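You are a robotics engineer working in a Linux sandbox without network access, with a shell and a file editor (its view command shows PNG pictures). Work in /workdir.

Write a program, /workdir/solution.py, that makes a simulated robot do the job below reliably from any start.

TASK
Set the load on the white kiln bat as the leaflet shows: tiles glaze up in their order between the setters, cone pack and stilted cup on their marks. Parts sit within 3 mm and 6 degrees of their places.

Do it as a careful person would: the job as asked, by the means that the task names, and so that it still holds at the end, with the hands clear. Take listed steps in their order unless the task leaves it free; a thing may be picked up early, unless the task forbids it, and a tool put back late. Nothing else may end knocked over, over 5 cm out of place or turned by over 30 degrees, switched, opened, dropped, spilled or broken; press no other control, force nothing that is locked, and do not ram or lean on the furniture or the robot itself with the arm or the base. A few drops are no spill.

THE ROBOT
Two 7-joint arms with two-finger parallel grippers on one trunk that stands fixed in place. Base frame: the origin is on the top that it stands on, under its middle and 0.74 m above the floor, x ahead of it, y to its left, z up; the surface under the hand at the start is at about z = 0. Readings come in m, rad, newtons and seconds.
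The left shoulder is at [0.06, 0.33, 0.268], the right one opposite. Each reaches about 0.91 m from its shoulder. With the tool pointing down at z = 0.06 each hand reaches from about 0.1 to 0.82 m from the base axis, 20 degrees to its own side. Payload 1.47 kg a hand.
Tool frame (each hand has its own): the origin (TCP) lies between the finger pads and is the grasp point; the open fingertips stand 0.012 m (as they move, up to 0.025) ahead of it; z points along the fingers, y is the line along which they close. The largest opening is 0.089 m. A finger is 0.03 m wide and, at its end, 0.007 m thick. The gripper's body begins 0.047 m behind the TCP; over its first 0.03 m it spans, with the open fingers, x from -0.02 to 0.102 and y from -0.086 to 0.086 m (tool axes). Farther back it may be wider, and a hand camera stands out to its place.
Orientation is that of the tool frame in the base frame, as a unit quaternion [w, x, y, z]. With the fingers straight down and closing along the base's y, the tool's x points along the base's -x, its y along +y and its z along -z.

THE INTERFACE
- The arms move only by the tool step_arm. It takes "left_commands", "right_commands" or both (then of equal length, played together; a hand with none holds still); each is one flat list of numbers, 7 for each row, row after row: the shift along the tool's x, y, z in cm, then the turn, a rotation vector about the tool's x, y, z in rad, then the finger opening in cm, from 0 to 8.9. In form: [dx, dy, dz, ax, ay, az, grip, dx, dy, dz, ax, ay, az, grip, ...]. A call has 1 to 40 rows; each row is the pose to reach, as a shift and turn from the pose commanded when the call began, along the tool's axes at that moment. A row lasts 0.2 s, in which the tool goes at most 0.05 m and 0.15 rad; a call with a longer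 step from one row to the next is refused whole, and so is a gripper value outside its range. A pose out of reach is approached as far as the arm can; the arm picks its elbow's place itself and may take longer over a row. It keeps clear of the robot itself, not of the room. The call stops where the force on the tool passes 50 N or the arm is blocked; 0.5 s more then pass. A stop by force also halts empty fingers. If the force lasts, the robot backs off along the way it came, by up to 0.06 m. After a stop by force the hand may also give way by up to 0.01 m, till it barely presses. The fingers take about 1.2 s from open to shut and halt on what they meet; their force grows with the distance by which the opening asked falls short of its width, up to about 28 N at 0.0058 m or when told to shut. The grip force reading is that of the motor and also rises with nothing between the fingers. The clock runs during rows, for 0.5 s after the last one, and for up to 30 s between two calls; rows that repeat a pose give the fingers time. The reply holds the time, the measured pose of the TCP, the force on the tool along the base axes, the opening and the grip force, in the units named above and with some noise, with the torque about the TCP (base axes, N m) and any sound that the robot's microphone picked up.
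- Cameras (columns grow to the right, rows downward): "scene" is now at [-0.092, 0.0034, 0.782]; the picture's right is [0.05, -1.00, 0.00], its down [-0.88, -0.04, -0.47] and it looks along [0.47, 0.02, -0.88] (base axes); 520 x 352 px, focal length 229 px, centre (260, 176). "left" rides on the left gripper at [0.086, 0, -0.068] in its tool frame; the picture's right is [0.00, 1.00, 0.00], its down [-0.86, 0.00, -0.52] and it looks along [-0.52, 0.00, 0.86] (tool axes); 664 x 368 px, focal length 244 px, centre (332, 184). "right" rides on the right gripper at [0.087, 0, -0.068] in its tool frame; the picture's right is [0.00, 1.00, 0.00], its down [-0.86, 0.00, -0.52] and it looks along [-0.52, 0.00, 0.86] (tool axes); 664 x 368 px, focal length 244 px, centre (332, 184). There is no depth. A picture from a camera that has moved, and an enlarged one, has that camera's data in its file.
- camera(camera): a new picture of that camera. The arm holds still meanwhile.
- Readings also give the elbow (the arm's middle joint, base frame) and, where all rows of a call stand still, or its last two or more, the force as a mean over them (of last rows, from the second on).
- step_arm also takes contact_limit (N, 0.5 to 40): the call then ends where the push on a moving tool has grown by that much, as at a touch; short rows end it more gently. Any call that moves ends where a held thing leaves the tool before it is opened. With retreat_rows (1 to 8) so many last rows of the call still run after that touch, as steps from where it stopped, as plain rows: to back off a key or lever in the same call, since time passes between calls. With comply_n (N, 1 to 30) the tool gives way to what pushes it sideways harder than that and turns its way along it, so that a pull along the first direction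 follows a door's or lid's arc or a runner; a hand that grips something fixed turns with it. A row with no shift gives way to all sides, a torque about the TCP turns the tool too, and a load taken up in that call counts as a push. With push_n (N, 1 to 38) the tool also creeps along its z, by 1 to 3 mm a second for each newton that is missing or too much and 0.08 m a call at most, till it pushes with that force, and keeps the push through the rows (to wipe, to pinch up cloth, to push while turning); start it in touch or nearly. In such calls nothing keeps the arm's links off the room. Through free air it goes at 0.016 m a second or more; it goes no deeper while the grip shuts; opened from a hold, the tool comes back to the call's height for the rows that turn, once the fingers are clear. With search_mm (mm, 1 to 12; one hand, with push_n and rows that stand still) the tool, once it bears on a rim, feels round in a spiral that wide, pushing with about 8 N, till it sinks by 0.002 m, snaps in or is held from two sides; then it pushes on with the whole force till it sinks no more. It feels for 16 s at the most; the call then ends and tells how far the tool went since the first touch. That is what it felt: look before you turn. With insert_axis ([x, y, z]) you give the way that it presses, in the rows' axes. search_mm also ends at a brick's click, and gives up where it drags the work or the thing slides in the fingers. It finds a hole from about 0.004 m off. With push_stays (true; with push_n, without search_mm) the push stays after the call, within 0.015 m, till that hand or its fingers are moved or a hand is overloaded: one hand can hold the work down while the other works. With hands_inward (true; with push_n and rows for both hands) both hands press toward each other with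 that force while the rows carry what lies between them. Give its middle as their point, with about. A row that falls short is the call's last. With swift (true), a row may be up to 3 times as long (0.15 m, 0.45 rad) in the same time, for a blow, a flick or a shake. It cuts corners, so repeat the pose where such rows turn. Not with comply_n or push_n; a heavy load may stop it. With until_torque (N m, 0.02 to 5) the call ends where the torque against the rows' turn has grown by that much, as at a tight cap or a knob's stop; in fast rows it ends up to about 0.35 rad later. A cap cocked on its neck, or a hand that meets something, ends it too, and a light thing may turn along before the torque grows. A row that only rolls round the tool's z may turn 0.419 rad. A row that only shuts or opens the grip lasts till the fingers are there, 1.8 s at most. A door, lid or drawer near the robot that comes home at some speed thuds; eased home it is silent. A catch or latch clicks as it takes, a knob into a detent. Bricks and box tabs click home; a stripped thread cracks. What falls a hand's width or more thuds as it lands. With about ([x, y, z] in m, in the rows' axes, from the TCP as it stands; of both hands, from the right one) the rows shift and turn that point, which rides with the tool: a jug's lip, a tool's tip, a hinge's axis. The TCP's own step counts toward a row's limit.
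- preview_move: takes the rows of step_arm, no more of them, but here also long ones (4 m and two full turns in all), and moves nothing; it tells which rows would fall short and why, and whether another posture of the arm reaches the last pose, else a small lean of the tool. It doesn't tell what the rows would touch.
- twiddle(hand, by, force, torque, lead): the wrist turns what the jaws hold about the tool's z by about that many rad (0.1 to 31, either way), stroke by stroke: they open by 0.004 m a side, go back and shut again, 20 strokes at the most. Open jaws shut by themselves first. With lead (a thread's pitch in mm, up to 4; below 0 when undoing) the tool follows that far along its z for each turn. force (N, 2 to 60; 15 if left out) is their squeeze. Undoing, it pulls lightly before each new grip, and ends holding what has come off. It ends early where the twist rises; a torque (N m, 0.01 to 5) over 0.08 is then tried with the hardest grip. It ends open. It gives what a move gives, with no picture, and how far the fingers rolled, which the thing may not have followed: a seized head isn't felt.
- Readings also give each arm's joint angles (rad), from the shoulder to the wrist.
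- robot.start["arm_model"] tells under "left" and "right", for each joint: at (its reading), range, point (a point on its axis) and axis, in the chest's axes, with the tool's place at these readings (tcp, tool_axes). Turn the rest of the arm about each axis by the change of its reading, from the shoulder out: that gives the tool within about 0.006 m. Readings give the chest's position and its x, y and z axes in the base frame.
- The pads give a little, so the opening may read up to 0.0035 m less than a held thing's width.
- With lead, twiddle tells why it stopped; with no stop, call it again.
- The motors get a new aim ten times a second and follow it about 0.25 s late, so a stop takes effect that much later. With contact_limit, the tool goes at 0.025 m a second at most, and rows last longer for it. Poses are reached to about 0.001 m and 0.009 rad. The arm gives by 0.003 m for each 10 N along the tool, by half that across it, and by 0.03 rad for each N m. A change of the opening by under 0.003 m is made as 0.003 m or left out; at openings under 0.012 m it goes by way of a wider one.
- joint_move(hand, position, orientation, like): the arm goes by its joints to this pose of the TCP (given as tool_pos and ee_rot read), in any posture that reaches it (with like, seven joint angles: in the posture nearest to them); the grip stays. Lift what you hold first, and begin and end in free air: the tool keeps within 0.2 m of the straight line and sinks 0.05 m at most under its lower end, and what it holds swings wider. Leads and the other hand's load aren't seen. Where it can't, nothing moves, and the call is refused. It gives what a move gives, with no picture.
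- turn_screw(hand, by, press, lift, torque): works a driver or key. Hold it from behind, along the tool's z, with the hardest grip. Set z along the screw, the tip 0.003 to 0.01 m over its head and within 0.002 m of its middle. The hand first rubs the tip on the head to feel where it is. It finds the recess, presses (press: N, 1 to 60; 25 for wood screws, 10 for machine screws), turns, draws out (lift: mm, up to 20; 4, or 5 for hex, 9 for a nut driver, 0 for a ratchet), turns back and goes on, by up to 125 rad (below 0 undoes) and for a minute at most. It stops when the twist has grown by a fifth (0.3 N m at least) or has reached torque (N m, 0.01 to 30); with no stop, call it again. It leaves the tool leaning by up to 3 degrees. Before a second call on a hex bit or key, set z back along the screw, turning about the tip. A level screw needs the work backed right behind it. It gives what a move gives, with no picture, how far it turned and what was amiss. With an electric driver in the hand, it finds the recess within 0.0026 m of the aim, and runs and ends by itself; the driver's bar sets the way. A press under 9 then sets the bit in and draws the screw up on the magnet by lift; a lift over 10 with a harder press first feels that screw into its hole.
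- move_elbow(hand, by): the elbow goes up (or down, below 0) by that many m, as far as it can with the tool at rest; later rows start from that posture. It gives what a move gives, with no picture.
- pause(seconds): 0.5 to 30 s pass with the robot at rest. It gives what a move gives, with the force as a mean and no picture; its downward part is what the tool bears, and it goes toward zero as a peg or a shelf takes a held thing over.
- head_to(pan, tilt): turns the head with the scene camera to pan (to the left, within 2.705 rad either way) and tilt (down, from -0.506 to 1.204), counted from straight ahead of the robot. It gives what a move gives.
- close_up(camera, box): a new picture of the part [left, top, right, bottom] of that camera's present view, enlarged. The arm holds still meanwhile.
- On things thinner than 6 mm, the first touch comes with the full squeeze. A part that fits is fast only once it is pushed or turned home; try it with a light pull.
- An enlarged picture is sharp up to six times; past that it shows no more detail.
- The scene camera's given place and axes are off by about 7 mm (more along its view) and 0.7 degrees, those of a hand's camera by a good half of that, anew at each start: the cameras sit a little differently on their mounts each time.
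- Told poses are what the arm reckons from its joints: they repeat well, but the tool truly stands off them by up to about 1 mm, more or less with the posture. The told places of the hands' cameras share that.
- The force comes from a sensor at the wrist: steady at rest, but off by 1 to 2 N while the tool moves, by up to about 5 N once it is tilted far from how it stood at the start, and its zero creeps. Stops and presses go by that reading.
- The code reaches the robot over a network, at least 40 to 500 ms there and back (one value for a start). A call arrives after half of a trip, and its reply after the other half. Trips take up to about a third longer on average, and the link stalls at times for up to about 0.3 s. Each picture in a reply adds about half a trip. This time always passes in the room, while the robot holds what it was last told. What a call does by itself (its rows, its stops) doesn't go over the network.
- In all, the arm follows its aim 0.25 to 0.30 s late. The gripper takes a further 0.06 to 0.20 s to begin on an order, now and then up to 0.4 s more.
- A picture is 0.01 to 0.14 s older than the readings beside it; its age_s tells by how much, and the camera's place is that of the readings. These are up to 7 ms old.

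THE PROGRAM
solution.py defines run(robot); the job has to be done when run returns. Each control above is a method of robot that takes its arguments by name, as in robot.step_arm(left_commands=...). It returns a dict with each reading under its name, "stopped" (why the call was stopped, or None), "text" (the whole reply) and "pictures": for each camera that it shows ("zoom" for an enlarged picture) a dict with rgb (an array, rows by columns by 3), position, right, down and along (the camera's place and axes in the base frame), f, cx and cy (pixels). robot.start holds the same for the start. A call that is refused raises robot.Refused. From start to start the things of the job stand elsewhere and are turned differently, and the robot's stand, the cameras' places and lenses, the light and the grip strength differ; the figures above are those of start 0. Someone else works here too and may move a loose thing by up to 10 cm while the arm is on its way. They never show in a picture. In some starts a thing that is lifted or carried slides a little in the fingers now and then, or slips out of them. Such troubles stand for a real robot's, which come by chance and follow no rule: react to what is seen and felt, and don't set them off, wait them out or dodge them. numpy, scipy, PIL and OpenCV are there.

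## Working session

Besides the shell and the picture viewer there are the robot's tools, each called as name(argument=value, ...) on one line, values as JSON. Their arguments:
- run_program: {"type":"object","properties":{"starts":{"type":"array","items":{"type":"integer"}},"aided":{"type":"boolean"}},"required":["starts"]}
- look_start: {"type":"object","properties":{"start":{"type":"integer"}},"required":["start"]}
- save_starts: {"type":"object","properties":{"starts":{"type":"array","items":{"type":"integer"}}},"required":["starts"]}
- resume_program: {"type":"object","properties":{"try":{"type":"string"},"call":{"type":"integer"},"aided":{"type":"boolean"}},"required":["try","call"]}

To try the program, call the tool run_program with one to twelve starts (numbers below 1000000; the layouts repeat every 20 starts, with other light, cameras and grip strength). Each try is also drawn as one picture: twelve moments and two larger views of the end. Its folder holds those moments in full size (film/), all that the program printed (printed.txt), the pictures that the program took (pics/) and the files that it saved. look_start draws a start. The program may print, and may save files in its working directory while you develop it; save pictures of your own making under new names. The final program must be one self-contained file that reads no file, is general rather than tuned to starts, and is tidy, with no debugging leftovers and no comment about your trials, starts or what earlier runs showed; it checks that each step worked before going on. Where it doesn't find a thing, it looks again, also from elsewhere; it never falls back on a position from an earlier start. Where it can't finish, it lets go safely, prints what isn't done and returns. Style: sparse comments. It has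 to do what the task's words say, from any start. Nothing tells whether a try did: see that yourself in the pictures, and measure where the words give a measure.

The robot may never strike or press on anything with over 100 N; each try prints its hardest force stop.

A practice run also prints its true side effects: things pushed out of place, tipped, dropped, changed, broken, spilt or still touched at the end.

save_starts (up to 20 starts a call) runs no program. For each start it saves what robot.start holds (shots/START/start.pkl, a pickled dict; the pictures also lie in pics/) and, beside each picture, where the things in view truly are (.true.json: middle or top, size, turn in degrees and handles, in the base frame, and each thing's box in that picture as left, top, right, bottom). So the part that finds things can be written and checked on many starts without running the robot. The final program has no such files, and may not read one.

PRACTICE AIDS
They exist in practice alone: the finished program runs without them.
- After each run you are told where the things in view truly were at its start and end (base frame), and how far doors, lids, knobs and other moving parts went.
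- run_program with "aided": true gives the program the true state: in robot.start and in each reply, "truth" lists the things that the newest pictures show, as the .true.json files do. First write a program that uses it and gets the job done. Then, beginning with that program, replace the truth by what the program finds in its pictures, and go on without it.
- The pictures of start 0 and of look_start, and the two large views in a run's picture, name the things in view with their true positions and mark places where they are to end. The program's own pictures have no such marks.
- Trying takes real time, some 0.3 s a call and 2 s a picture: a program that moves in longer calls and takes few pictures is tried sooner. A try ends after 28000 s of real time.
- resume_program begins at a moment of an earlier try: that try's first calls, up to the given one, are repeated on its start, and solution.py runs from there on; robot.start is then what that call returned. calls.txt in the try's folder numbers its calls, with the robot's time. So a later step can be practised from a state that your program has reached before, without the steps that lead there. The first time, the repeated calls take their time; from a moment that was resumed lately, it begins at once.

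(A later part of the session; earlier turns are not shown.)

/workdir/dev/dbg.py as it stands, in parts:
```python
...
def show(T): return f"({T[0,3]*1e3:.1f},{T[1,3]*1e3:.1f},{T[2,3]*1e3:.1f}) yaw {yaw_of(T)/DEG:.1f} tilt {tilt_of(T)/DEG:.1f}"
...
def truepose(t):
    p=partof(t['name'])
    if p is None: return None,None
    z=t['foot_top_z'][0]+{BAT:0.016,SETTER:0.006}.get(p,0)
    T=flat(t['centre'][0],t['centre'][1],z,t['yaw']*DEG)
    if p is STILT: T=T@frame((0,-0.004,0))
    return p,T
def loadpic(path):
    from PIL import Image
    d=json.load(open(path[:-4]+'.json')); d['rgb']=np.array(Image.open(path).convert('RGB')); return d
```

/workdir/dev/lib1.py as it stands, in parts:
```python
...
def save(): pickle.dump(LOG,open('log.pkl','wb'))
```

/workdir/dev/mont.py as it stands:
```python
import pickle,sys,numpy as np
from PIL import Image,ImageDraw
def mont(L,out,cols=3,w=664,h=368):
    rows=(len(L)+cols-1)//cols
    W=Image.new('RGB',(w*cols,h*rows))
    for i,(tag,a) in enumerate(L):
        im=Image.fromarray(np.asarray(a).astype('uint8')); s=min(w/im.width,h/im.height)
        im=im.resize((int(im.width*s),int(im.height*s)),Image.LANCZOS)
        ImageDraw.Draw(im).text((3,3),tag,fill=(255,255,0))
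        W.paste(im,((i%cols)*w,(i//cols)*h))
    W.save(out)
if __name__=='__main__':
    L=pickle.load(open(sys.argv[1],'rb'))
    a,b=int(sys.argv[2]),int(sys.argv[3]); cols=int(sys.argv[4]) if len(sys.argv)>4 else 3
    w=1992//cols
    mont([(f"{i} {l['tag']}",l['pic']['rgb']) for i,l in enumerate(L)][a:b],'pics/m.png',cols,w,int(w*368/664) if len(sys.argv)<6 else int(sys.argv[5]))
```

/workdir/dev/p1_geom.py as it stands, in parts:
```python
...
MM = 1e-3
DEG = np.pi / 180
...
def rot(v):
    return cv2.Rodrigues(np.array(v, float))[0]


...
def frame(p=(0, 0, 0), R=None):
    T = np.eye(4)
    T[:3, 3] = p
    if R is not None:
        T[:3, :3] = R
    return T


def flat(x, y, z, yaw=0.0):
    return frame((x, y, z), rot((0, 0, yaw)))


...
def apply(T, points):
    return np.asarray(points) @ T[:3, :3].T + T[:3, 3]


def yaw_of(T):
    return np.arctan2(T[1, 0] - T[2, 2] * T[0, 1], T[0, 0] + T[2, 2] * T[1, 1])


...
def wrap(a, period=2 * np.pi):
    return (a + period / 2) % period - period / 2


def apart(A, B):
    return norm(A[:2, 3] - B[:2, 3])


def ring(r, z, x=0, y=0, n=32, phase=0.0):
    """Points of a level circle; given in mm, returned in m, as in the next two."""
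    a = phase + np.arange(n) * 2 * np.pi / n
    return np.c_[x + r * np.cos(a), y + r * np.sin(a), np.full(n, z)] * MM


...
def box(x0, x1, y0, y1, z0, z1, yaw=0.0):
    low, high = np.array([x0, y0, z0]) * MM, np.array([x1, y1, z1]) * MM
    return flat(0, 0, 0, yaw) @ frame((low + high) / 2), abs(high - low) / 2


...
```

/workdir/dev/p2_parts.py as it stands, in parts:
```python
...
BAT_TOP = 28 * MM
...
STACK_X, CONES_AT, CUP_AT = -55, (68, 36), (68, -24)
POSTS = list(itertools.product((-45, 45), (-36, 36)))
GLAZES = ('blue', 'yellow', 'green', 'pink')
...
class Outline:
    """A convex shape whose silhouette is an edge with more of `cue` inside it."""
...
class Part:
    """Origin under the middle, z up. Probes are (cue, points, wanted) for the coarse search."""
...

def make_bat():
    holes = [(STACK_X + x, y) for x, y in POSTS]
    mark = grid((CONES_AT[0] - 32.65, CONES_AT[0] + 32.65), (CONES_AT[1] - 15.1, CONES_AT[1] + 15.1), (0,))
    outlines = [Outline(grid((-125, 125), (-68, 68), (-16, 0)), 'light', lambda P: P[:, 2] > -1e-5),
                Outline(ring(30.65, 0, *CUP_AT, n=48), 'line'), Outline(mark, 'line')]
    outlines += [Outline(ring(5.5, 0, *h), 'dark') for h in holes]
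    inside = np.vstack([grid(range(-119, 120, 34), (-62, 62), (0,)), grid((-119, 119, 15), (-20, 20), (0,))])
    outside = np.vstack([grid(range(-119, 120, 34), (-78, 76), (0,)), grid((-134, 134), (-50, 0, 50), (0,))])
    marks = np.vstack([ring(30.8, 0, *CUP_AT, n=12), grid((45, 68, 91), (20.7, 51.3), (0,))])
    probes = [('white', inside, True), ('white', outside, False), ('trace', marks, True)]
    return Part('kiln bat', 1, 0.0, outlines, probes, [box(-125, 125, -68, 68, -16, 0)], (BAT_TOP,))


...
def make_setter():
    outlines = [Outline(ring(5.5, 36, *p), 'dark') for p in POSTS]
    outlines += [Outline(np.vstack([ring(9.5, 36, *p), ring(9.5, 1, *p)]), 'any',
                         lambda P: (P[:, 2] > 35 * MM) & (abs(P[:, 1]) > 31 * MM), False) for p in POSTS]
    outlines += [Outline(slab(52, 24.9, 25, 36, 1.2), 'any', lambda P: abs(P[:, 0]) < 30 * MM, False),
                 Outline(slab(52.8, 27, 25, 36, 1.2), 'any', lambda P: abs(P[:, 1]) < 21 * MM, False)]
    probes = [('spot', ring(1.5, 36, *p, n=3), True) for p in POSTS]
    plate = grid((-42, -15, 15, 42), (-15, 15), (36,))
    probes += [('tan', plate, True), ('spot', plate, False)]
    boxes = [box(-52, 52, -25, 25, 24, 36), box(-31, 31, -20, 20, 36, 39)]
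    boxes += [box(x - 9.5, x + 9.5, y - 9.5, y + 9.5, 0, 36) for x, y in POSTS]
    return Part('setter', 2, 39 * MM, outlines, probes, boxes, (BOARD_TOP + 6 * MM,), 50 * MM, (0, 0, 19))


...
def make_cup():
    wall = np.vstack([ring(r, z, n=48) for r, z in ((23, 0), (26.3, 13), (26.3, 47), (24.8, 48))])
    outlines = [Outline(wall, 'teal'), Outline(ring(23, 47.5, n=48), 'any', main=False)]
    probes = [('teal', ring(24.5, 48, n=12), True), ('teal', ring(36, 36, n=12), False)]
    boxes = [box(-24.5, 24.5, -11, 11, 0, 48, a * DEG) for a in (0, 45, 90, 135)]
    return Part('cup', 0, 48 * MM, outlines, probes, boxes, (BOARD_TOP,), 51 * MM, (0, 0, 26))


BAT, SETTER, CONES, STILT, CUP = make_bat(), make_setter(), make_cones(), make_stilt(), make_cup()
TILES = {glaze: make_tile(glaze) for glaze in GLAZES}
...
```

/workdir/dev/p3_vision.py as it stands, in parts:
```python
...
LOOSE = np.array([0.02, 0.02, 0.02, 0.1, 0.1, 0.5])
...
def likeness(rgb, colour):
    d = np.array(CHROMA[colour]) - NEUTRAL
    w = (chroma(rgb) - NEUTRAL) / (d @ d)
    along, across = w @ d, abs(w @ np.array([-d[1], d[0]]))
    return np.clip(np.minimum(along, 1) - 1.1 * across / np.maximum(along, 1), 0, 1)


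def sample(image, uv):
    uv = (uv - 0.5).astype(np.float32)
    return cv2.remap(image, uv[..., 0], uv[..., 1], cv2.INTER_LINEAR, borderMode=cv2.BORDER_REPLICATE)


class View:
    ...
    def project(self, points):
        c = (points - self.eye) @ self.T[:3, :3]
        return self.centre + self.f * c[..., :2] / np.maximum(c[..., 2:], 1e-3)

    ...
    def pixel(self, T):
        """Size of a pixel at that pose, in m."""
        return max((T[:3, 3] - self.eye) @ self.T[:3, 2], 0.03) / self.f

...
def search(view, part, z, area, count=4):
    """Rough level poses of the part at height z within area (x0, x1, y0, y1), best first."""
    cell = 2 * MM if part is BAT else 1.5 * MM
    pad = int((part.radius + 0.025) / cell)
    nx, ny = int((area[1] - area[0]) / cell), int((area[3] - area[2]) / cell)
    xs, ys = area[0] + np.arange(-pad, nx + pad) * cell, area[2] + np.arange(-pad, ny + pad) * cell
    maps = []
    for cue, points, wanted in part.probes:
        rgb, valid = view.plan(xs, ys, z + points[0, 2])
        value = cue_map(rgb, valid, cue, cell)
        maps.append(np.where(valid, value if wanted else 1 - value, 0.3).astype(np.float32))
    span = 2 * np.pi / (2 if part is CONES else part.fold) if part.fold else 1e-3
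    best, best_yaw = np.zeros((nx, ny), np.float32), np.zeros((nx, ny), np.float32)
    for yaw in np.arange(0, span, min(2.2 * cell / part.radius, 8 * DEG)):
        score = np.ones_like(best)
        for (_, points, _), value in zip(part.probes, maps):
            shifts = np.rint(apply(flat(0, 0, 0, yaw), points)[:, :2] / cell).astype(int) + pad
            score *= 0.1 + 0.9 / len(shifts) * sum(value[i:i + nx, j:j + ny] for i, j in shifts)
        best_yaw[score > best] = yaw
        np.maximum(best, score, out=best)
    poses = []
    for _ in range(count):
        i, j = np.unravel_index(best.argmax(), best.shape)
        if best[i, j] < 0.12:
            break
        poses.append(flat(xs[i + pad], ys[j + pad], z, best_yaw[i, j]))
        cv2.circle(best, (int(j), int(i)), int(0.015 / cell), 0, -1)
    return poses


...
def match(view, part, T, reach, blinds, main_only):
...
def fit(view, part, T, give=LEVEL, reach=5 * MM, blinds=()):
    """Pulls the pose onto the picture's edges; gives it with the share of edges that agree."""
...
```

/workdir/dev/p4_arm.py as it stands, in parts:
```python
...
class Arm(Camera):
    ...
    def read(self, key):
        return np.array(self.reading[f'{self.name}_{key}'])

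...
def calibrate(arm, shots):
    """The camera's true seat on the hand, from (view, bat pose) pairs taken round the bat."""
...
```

View /workdir/pics/m.png

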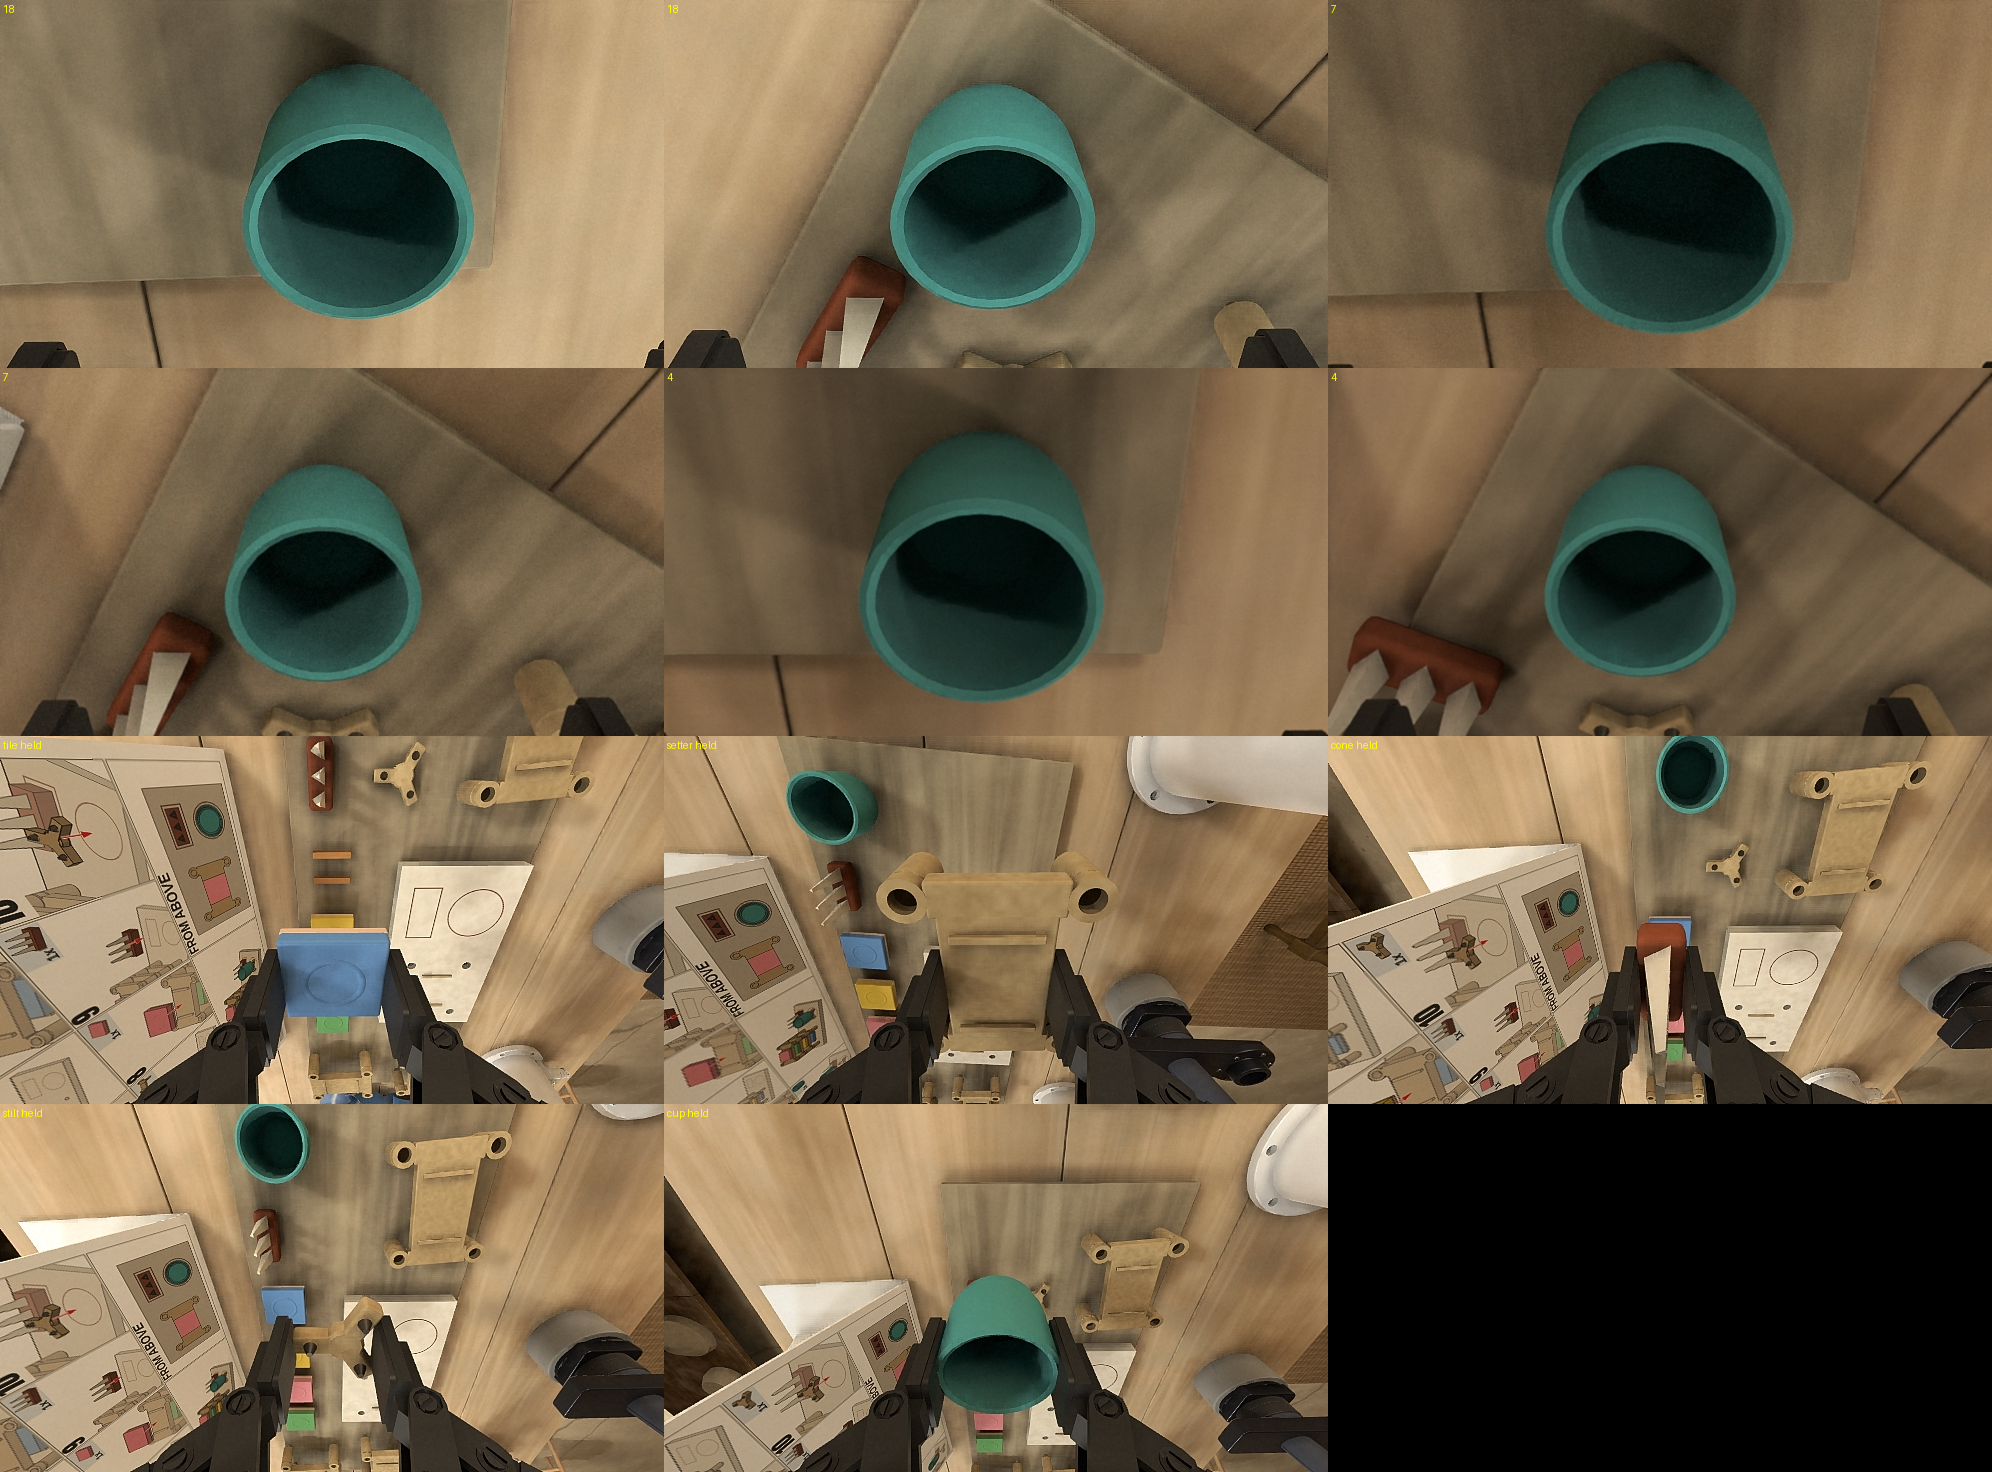

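```bash
cd /workdir; cat > dev/t6.py <<'E'
exec(open('/workdir/dev/dbg.py').read())
class A: pass
V=[]
for s in (18,7,4):
    D=pickle.load(open(f'runs/006_start{s}/log.pkl','rb')); L=D['log']
    B=[truepose(t)[1] for t in D['truth'] if 'bat' in t['name']][0]
    h='right'; shots=[]
    for l in L:
        if l['tag']=='cal' and l['hand']==h:
            v=View(l['pic'],blinds=l['view']['blinds']); T,q=fit(v,BAT,B,LOOSE,8*MM); shots.append((v,T))
    a=A(); Bf=calibrate(a,shots)
    for l in L:
        if 'cup' in l['tag']: V.append((View(l['pic'],a.fix,l['view']['blinds']),truepose(l['truth'])[1]))
def model(p):
    rb,zk,r,zs,rt,zt,ri=p
    wall=np.vstack([ring(a,z,n=48) for a,z in ((rb,0),(r,zk),(r,zs),(rt,zt))])
    return [Outline(wall,'teal'),Outline(ring(ri,zt,n=48),'any',main=False)]
p=np.array([23,13,27,46.5,25.5,48,23.5]); xy=[T[:2,3].copy() for v,T in V[::2]]
for it in range(5):
    CUP.outlines=model(p); E=[]
    for k,(v,T) in enumerate(V):
        T=flat(*xy[k//2],0.012); P,n,e,sure,main=match(v,CUP,T,6,(),False); E.append((e[(sure>.5)&main],e[(sure>.5)&~main]))
    def res(x):
        out=[]
        for k,(v,T) in enumerate(V):
            T=flat(*(x[7+2*(k//2):9+2*(k//2)]*MM),0.012)
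            for o,e in zip(model(x[:7]),E[k]):
                hull=cv2.convexHull(v.project(apply(T,o.points)).astype(np.float32))
                out+=[cv2.pointPolygonTest(hull,(float(a),float(b)),True)*v.pixel(T)*1e3 for a,b in e]
        return np.r_[out,(x[:7]-[23,13,27,46.5,25.5,48,23.5])*0.3]
    r=least_squares(res,np.r_[p,np.ravel(xy)*1e3],loss='soft_l1',f_scale=.2,diff_step=1e-3)
    p=r.x[:7]; xy=r.x[7:].reshape(-1,2)*MM; print(p,np.std(r.fun),(xy-np.array([T[:2,3] for v,T in V[::2]])).ravel()*1e3)
CUP.outlines=model(p)
for v,T in V:
    T1,q=fit(v,CUP,T); T2,q2=fit(v,CUP,T,LOOSE); print(show(T1),q,show(T2),q2)
# leaflet
pic=loadpic('runs/003_start0/pics/003_zoom.png'); v=View(pic)
uv=np.array([[22,21],[475,34],[426,334],[49,322]],float)
def r(x):
    L=flat(x[0],x[1],x[2],x[3])@frame(R=rot((0,x[4],0))); h=x[5]
    return (v.project(apply(L,[[0,.21,h],[0,-.21,h],[0,-.21,0],[0,.21,0]]))-uv).ravel()
R=least_squares(r,[.49,.01,0,0,.5,.3]); print(R.x*[1e3,1e3,1e3,57.3,57.3,1e3],R.fun)
x=R.x; L=flat(x[0],x[1],x[2],x[3])@frame(R=rot((0,x[4],0)))
ys=np.arange(210,-210,-.5)*MM; zs=np.arange(300,0,-.5)*MM
P=np.stack(np.broadcast_arrays(0.,ys[None,:],zs[:,None]),-1)
im=sample(v.rgb,v.project(apply(L,P)))
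from PIL import Image; Image.fromarray(im.astype('uint8')).save('pics/m.png')
for g in GLAZES:
    m=(likeness(im,g)>.5).astype('uint8'); n,lab,st,ce=cv2.connectedComponentsWithStats(m)
    print(g,[(int(st[i,4]/4),round(210-ce[i,0]/2,1),round(300-ce[i,1]/2,1)) for i in np.argsort(-st[:,4])[1:4]])
E
python3 dev/t6.py
```

```text
[23.78 13.36 26.92 47.26 25.5  47.3  23.44] 0.5226780957163396 [-0.05  0.26  0.91  0.93  0.31 -0.55]
[23.78 13.27 26.9  47.35 25.5  47.29 23.43] 0.2050601080270361 [-0.05  0.26  1.06  1.02  0.32 -0.54]
[23.78 13.28 26.9  47.33 25.5  47.29 23.43] 0.20823253457257518 [-0.05  0.26  1.06  1.02  0.32 -0.55]
[23.78 13.28 26.9  47.34 25.5  47.29 23.43] 0.2077198317382455 [-0.05  0.26  1.06  1.02  0.32 -0.55]
[23.78 13.28 26.9  47.34 25.5  47.29 23.43] 0.20781948179619825 [-0.05  0.26  1.06  1.02  0.32 -0.55]
(382.0,-165.7,12.0) yaw -82.0 tilt 0.0 0.9944846854304636 (382.0,-165.6,12.3) yaw -82.0 tilt 0.2 1.0
(381.9,-165.8,12.0) yaw -82.0 tilt 0.0 0.92278559602649 (381.9,-166.0,12.4) yaw -82.0 tilt 0.1 0.9503621688741721
(368.8,-255.0,12.0) yaw -89.0 tilt 0.0 0.9889638704318937 (368.9,-255.1,12.0) yaw -89.0 tilt 0.1 1.0
(369.3,-255.0,12.0) yaw -89.0 tilt 0.0 0.9282651578073089 (369.3,-254.9,11.7) yaw -89.0 tilt 0.3 0.9006748338870432
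(425.4,-315.6,12.0) yaw -90.0 tilt 0.0 1.0 (425.4,-315.6,11.9) yaw -90.0 tilt 0.1 1.0
(425.2,-315.5,12.0) yaw -90.0 tilt 0.0 0.9613541666666667 (425.2,-315.5,11.9) yaw -90.0 tilt 0.1 0.9613541666666667
[470.35  -3.87   9.98   0.63  30.44 301.05] [ 0.9   0.9   0.82 -0.84 -0.96 -0.15 -1.11  0.08]
blue [(520, np.float64(81.2), np.float64(227.4)), (87, np.float64(51.6), np.float64(261.1)), (67, np.float64(61.5), np.float64(42.1))]
yellow [(616, np.float64(-79.4), np.float64(226.9)), (142, np.float64(61.7), np.float64(52.8)), (107, np.float64(-109.2), np.float64(261.0))]
green [(509, np.float64(161.1), np.float64(139.8)), (84, np.float64(131.5), np.float64(173.6)), (65, np.float64(61.4), np.float64(63.6))]
pink [(559, np.float64(0.8), np.float64(139.2)), (558, np.float64(-92.5), np.float64(45.3)), (204, np.float64(59.5), np.float64(77.7))]
```

View /workdir/pics/m.png

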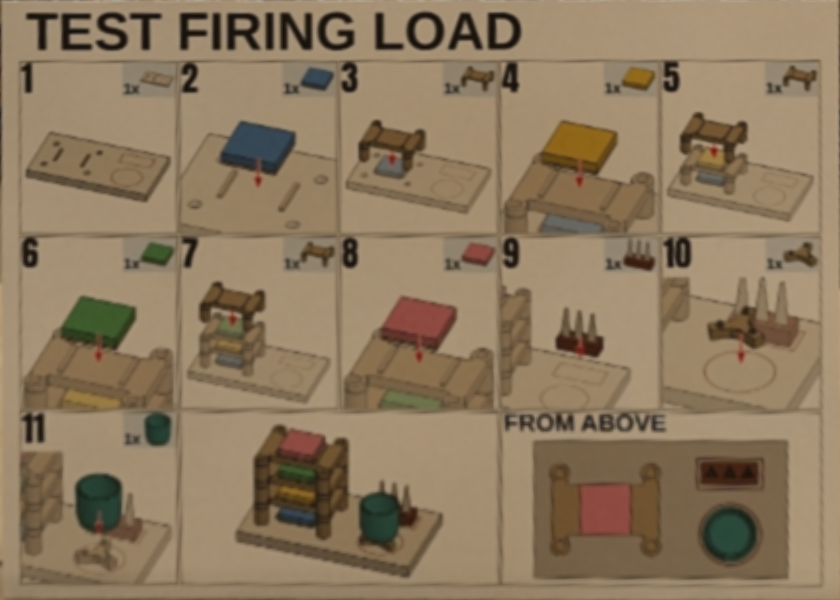

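```bash
cd /workdir; python3 - <<'E'
s=open('dev/p2_parts.py').read()
s=s.replace("((23, 0), (26.3, 13), (26.3, 47), (24.8, 48))","((23.8, 0), (26.9, 13.3), (26.9, 47.3))").replace("ring(23, 47.5, n=48)","ring(23.4, 47.3, n=48)")
s=s.replace("boxes = [box(-24.5, 24.5, -11, 11, 0, 48, a * DEG)","boxes = [box(-25.5, 25.5, -10.5, 10.5, 0, 48, a * DEG)")
s=s.replace("""def make_bat():""","""def ribs(x, z):
    return [box(x + s * 27, x + s * 31, -20, 20, z, z + 3) for s in (-1, 1)]


def make_bat():""")
s=s.replace("""    return Part('kiln bat', 1, 0.0, outlines, probes, [box(-125, 125, -68, 68, -16, 0)], (BAT_TOP,))""","""    boxes = [box(-125, 125, -68, 68, -16, 0)] + ribs(STACK_X, 0)
    return Part('kiln bat', 1, 0.0, outlines, probes, boxes, (BAT_TOP,))""")
s=s.replace("boxes = [box(-52, 52, -25, 25, 24, 36), box(-31, 31, -20, 20, 36, 39)]","boxes = [box(-53, 53, -25, 25, 25, 36)] + ribs(0, 36)")
s=s.replace("y + 9.5, 0, 36) for x, y in POSTS]","y + 9.5, 0, 36) for x, y in POSTS]\n    boxes += [box(x - 4, x + 4, y - 4, y + 4, -6, 0) for x, y in POSTS]")
open('dev/p2_parts.py','w').write(s)
E
cat > dev/t7.py <<'E'
exec(open('/workdir/dev/dbg.py').read())
PARTS=[BAT,SETTER,CONES,STILT,CUP]+list(TILES.values())
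for s in (18,7,4):
    D=pickle.load(open(f'runs/006_start{s}/log.pkl','rb')); TT=[truepose(t) for t in D['truth']]
    for l in D['log']:
        if l['tag'] in('scene all','scene L','scene R'):
            v=View(l['pic']); out=[]; t0=time.time()
            for p in PARTS:
                o=[]
                for T in search(v,p,p.rest[0],(0.1,0.6,-0.5,0.6),5 if p is SETTER else 3):
                    c=[fit(v,p,T@flat(0,0,0,a)) for a in ((0,np.pi) if p is CONES else (0,))]
                    T,q=max(c,key=lambda c:c[1])
                    d,T0=min(((apart(T,T0),T0) for pp,T0 in TT if pp is p),key=lambda x:x[0])
                    dy=abs(wrap(yaw_of(T)-yaw_of(T0),2*np.pi/p.fold))/DEG if p.fold else 0
                    o.append(f"{q:.2f}"+(f"*{dy:.0f}" if d<.035 else ''))
                out.append(p.name[:4]+' '+','.join(o))
            print(s,l['tag'][6:],' | '.join(out),round(time.time()-t0,1))
E
python3 dev/t7.py
```

```text
18 all kiln 1.00*1,1.00*1,0.36*13 | sett 0.78*2,0.83*2,0.52 | cone 0.91*1,0.52,0.28*1 | stil 0.71*1,0.43,0.61 | cup 0.82*0,0.71*0,0.16 | blue 0.72*1,0.64,0.32*1 | yell 0.71*1,0.13*26,0.48*1 | gree 0.70*1,0.22*44,0.32*1 | pink 0.79*2,0.26*44,0.29*1 1.9
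18 L kiln 1.00*1,0.35*8,1.00*1 | sett 0.87*2,0.52 | cone 0.00,0.24,0.27 | stil 0.69,0.42,0.42 | cup 0.13,0.15,0.10 | blue 0.70*1,0.55,0.23*44 | yell 0.74*1,0.10*29,0.17*6 | gree 0.93*1,0.31*41,0.24*3 | pink 0.70*1,0.16*42,0.34*0 1.9
18 R kiln 1.00*1,0.38*10,1.00*1 | sett 0.97*1,0.59,0.25,0.27 | cone 0.92*1,0.40*1,0.26*148 | stil 0.83*1,0.43,0.34*60 | cup 0.82*0,0.27*0,0.15 | blue 0.67*1,0.28*44,0.30*2 | yell 0.72*1,0.18*24,0.46*1 | gree 0.55*4,0.37*34,0.15*15 | pink 0.64*2,0.27*43,0.30*1 1.9
7 all kiln 0.80*1,0.80*1,0.28*20 | sett 0.79*1,0.66*0,0.77*1,0.40 | cone 0.95*2,0.54*2,0.22*178 | stil 0.44*2,0.50,0.44 | cup 0.54*0,0.17*0,0.06 | blue 0.77*1,0.46,0.67 | yell 0.74*1,0.32*27,0.34*9 | gree 0.99*2,0.26*38,0.30*2 | pink 0.78*1,0.37*35,0.32*0 1.9
7 L kiln 0.22,0.13,0.09 | sett 0.89*1,0.74*1,0.54*84,0.43,0.41 | cone 0.37,0.33,0.17 | stil 0.37,0.39,0.52 | cup 0.13,0.06,0.11 | blue 0.46,0.56,0.42 | yell 0.34*1,0.00*1,0.08 | gree 0.69*1,0.23*38,0.26*2 | pink 0.81*1,0.15*38,0.28*0 1.8
7 R kiln 0.78*1,0.30*1,0.38*7 | sett 0.77*1,0.44,0.37 | cone 0.65*4,0.40*10,0.20*161 | stil 0.82*3,0.42*53,0.41 | cup 0.71*0,0.17*0,0.07 | blue 0.71*1,0.16*42,0.34*1 | yell 0.79*1,0.38*4,0.18*40 | gree 1.00*2,0.04*1,0.03 | pink 0.79*1,0.18*40,0.30*1 1.8
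4 all kiln 0.99*0,0.99*0,0.36*13 | sett 0.81*0,0.83*1,0.70*2,0.33*12 | cone 0.95*1,0.35*177,0.14*2 | stil 0.55*0,0.65,0.55 | cup 0.67*0,0.21*0,0.25 | blue 0.65*1,0.79,0.31 | yell 0.73*0,0.26*27,0.35*3 | gree 0.88*0,0.31*9,0.31*3 | pink 0.73*0,0.19*39,0.33*2 1.8
4 L kiln 0.09,0.05,0.10 | sett 0.97*0,1.00*0,0.32,0.52 | cone 0.19,0.14,0.12 | stil 0.49,0.44,0.47 | cup 0.14,0.11,0.04 | blue 0.48,0.44,0.29 | yell 0.07,0.06,0.08 | gree 0.90*0,0.16*39,0.29*0 | pink 0.17*9,0.80*0,0.15*41 1.8
4 R kiln 1.00*0,0.35*7,0.30*13 | sett 0.95*0,0.24,0.31,0.36*26,0.28 | cone 0.89*0,0.93*0,0.22*140 | stil 0.87*0,0.37,0.53 | cup 0.87*0,0.13*0,0.13 | blue 0.98*1,0.20*38,0.31*0 | yell 0.72*0,0.13*42,0.25*1 | gree 0.94*0,0.19*42,0.27*1 | pink 0.78*0,0.16*43,0.33*0 2.1
```

```bash
cd /workdir; python3 - <<'E'
s=open('dev/p3_vision.py').read()
s=s.replace("poses.append(flat(xs[i + pad], ys[j + pad], z, best_yaw[i, j]))","poses.append((flat(xs[i + pad], ys[j + pad], z, best_yaw[i, j]), best[i, j]))")
s=s.replace("within area (x0, x1, y0, y1), best first.","within area (x0, x1, y0, y1), with their scores.")
open('dev/p3_vision.py','w').write(s)
s=open('dev/t7.py').read()
s=s.replace("for T in search(","for T,sc in search(").replace('f"{q:.2f}"+','f"{q*100:.0f}/{sc*100:.0f}"+').replace("5 if p is SETTER else 3","4 if p is SETTER else 2")
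open('dev/t7.py','w').write(s)
E
python3 dev/t7.py
cat > dev/t8.py <<'E'
exec(open('/workdir/dev/dbg.py').read())
L=[]
for s in (18,7,4):
    D=pickle.load(open(f'runs/006_start{s}/log.pkl','rb'))
    for l in D['log']:
        if 'truth' in l:
            p,T0=truepose(l['truth']); v=View(l['pic'],blinds=l['view']['blinds']); o=[]
            x,y=T0[:2,3]
            for T,sc in search(v,p,p.rest[0],(x-.05,x+.05,y-.05,y+.05),2):
                c=[fit(v,p,T@flat(0,0,0,a)) for a in ((0,np.pi) if p is CONES else (0,))]
                T,q=max(c,key=lambda c:c[1])
                dy=abs(wrap(yaw_of(T)-yaw_of(T0),2*np.pi/p.fold))/DEG if p.fold else 0
                o.append('/'.join(f"{k[1]*100:.0f}" for k in c)+f" s{sc*100:.0f} d{apart(T,T0)*1e3:.0f} y{dy:.0f}")
            L.append((p.name,s,o))
for n,s,o in sorted(L): 
    if 'tile' not in n or 'blue' in n: print(n,s,o)
E
python3 dev/t8.py
```

```text
18 all kiln 100/89*1,100/49*1 | sett 78/98*2,83/98*2,52/19 | cone 91/61*1,52/53 | stil 71/97*1,43/26 | cup 82/84*0,71/76*0 | blue 72/100*1,64/68 | yell 71/94*1,13/56*26 | gree 70/100*1,22/59*44 | pink 79/100*2,26/61*44 1.8
18 L kiln 100/97*1,35/54*8 | sett 87/99*2,52/18 | cone 0/36,24/32 | stil 69/57,42/36 | cup 13/38,15/36 | blue 70/100*1,55/76 | yell 74/100*1,10/60*29 | gree 93/100*1,31/73*41 | pink 70/100*1,16/70*42 1.8
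18 R kiln 100/72*1,38/44*10 | sett 97/98*1,59/21,25/14,27/13 | cone 92/79*1,40/65*1 | stil 83/99*1,43/30 | cup 82/85*0,27/78*0 | blue 67/100*1,28/66*44 | yell 72/99*1,18/58*24 | gree 55/85*4,37/59*34 | pink 64/100*2,27/64*43 1.8
7 all kiln 80/75*1,80/36*1 | sett 79/100*1,66/99*0,77/99*1,40/14 | cone 95/52*2,54/51*2 | stil 44/51*2,50/22 | cup 54/85*0,17/74*0 | blue 77/100*1,46/84 | yell 74/91*1,32/57*27 | gree 99/100*2,26/59*38 | pink 78/100*1,37/64*35 1.9
7 L kiln 22/27,13/26 | sett 89/99*1,74/98*1,54/16*84,43/15 | cone 37/42,33/35 | stil 37/39,39/35 | cup 13/38,6/37 | blue 46/90,56/78 | yell 34/38*1,0/36*1 | gree 69/100*1,23/74*38 | pink 81/100*1,15/72*38 2.0
7 R kiln 78/75*1,30/42*1 | sett 77/99*1,44/26,37/13 | cone 65/77*4,40/62*10 | stil 82/99*3,42/63*53 | cup 71/81*0,17/77*0 | blue 71/100*1,16/72*42 | yell 79/96*1,38/59*4 | gree 100/37*2,4/36*1 | pink 79/100*1,18/72*40 1.9
4 all kiln 99/63*0,99/35*0 | sett 81/99*0,83/99*1,70/99*2,33/13*12 | cone 95/59*1,35/52*177 | stil 55/46*0,65/22 | cup 67/76*0,21/71*0 | blue 65/97*1,79/83 | yell 73/90*0,26/59*27 | gree 88/98*0,31/58*9 | pink 73/100*0,19/57*39 1.8
4 L kiln 9/18,5/18 | sett 97/99*0,100/99*0,32/19,52/15 | cone 19/34,14/32 | stil 49/45,44/32 | cup 14/33,11/30 | blue 48/87,44/69 | yell 7/27,6/25 | gree 90/100*0,16/68*39 | pink 17/59*9,80/58*0 1.7
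4 R kiln 100/100*0,35/61*7 | sett 95/99*0,24/26,31/19,36/18*26 | cone 89/64*0,93/53*0 | stil 87/100*0,37/27 | cup 87/77*0,13/68*0 | blue 98/100*1,20/68*38 | yell 72/99*0,13/57*42 | gree 94/100*0,19/69*42 | pink 78/100*0,16/74*43 1.6
blue tile 4 ['48 s100 d3 y0', '4 s74 d13 y40']
blue tile 4 ['49 s100 d4 y0', '4 s74 d10 y39']
blue tile 7 ['49 s100 d1 y1', '4 s74 d11 y44']
blue tile 7 ['61 s100 d1 y1', '6 s74 d9 y41']
blue tile 18 ['54 s100 d3 y0', '5 s74 d12 y38']
blue tile 18 ['59 s100 d6 y0', '6 s74 d7 y38']
cone pack 4 ['63/64 s89 d4 y1', '32/32 s68 d11 y180']
cone pack 4 ['64/70 s88 d4 y0', '38/40 s70 d13 y1']
cone pack 7 ['74/79 s73 d1 y1', '36/42 s59 d17 y1']
cone pack 7 ['77/85 s95 d2 y1', '49/53 s71 d14 y1']
cone pack 18 ['80/92 s73 d1 y0', '37/36 s65 d15 y180']
cone pack 18 ['82/92 s99 d2 y0', '58/63 s76 d19 y0']
cup 4 ['35 s100 d5 y0', '13 s56 d7 y0']
cup 4 ['36 s100 d4 y0', '13 s56 d6 y0']
cup 7 ['59 s93 d2 y0', '15 s57 d5 y0']
cup 7 ['68 s93 d1 y0', '6 s54 d9 y0']
cup 18 ['93 s93 d2 y0', '32 s56 d3 y0']
cup 18 ['94 s93 d2 y0', '94 s60 d2 y0']
setter 4 ['22 s94 d1 y1', '22 s15 d38 y66']
setter 4 ['27 s98 d4 y0', '30 s22 d52 y36']
setter 4 ['33 s92 d2 y0', '14 s45 d44 y23']
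setter 4 ['44 s98 d3 y1']
setter 4 ['45 s98 d2 y2']
setter 4 ['45 s98 d3 y0', '14 s26 d20 y22']
setter 7 ['37 s97 d3 y1', '31 s20 d21 y19']
setter 7 ['40 s98 d0 y0']
setter 7 ['41 s98 d0 y1', '16 s19 d39 y39']
setter 7 ['45 s98 d1 y1', '14 s28 d32 y42']
setter 7 ['47 s97 d2 y1', '22 s13 d49 y36']
setter 7 ['47 s98 d2 y1', '20 s14 d42 y45']
setter 18 ['41 s98 d6 y0', '43 s24 d41 y45']
setter 18 ['42 s98 d3 y1', '44 s25 d57 y53']
setter 18 ['43 s97 d5 y1', '43 s24 d41 y46']
setter 18 ['46 s98 d4 y0', '17 s14 d32 y37']
setter 18 ['75 s97 d1 y0', '15 s14 d41 y41']
setter 18 ['92 s97 d2 y0']
stilt 4 ['55 s99 d3 y0', '33 s24 d9 y0']
stilt 4 ['58 s99 d3 y0', '30 s22 d24 y60']
stilt 7 ['100 s99 d0 y1', '37 s20 d27 y58']
stilt 7 ['98 s98 d1 y1', '76 s24 d18 y59']
stilt 18 ['100 s98 d2 y0', '14 s13 d14 y2']
stilt 18 ['98 s98 d2 y0']
```

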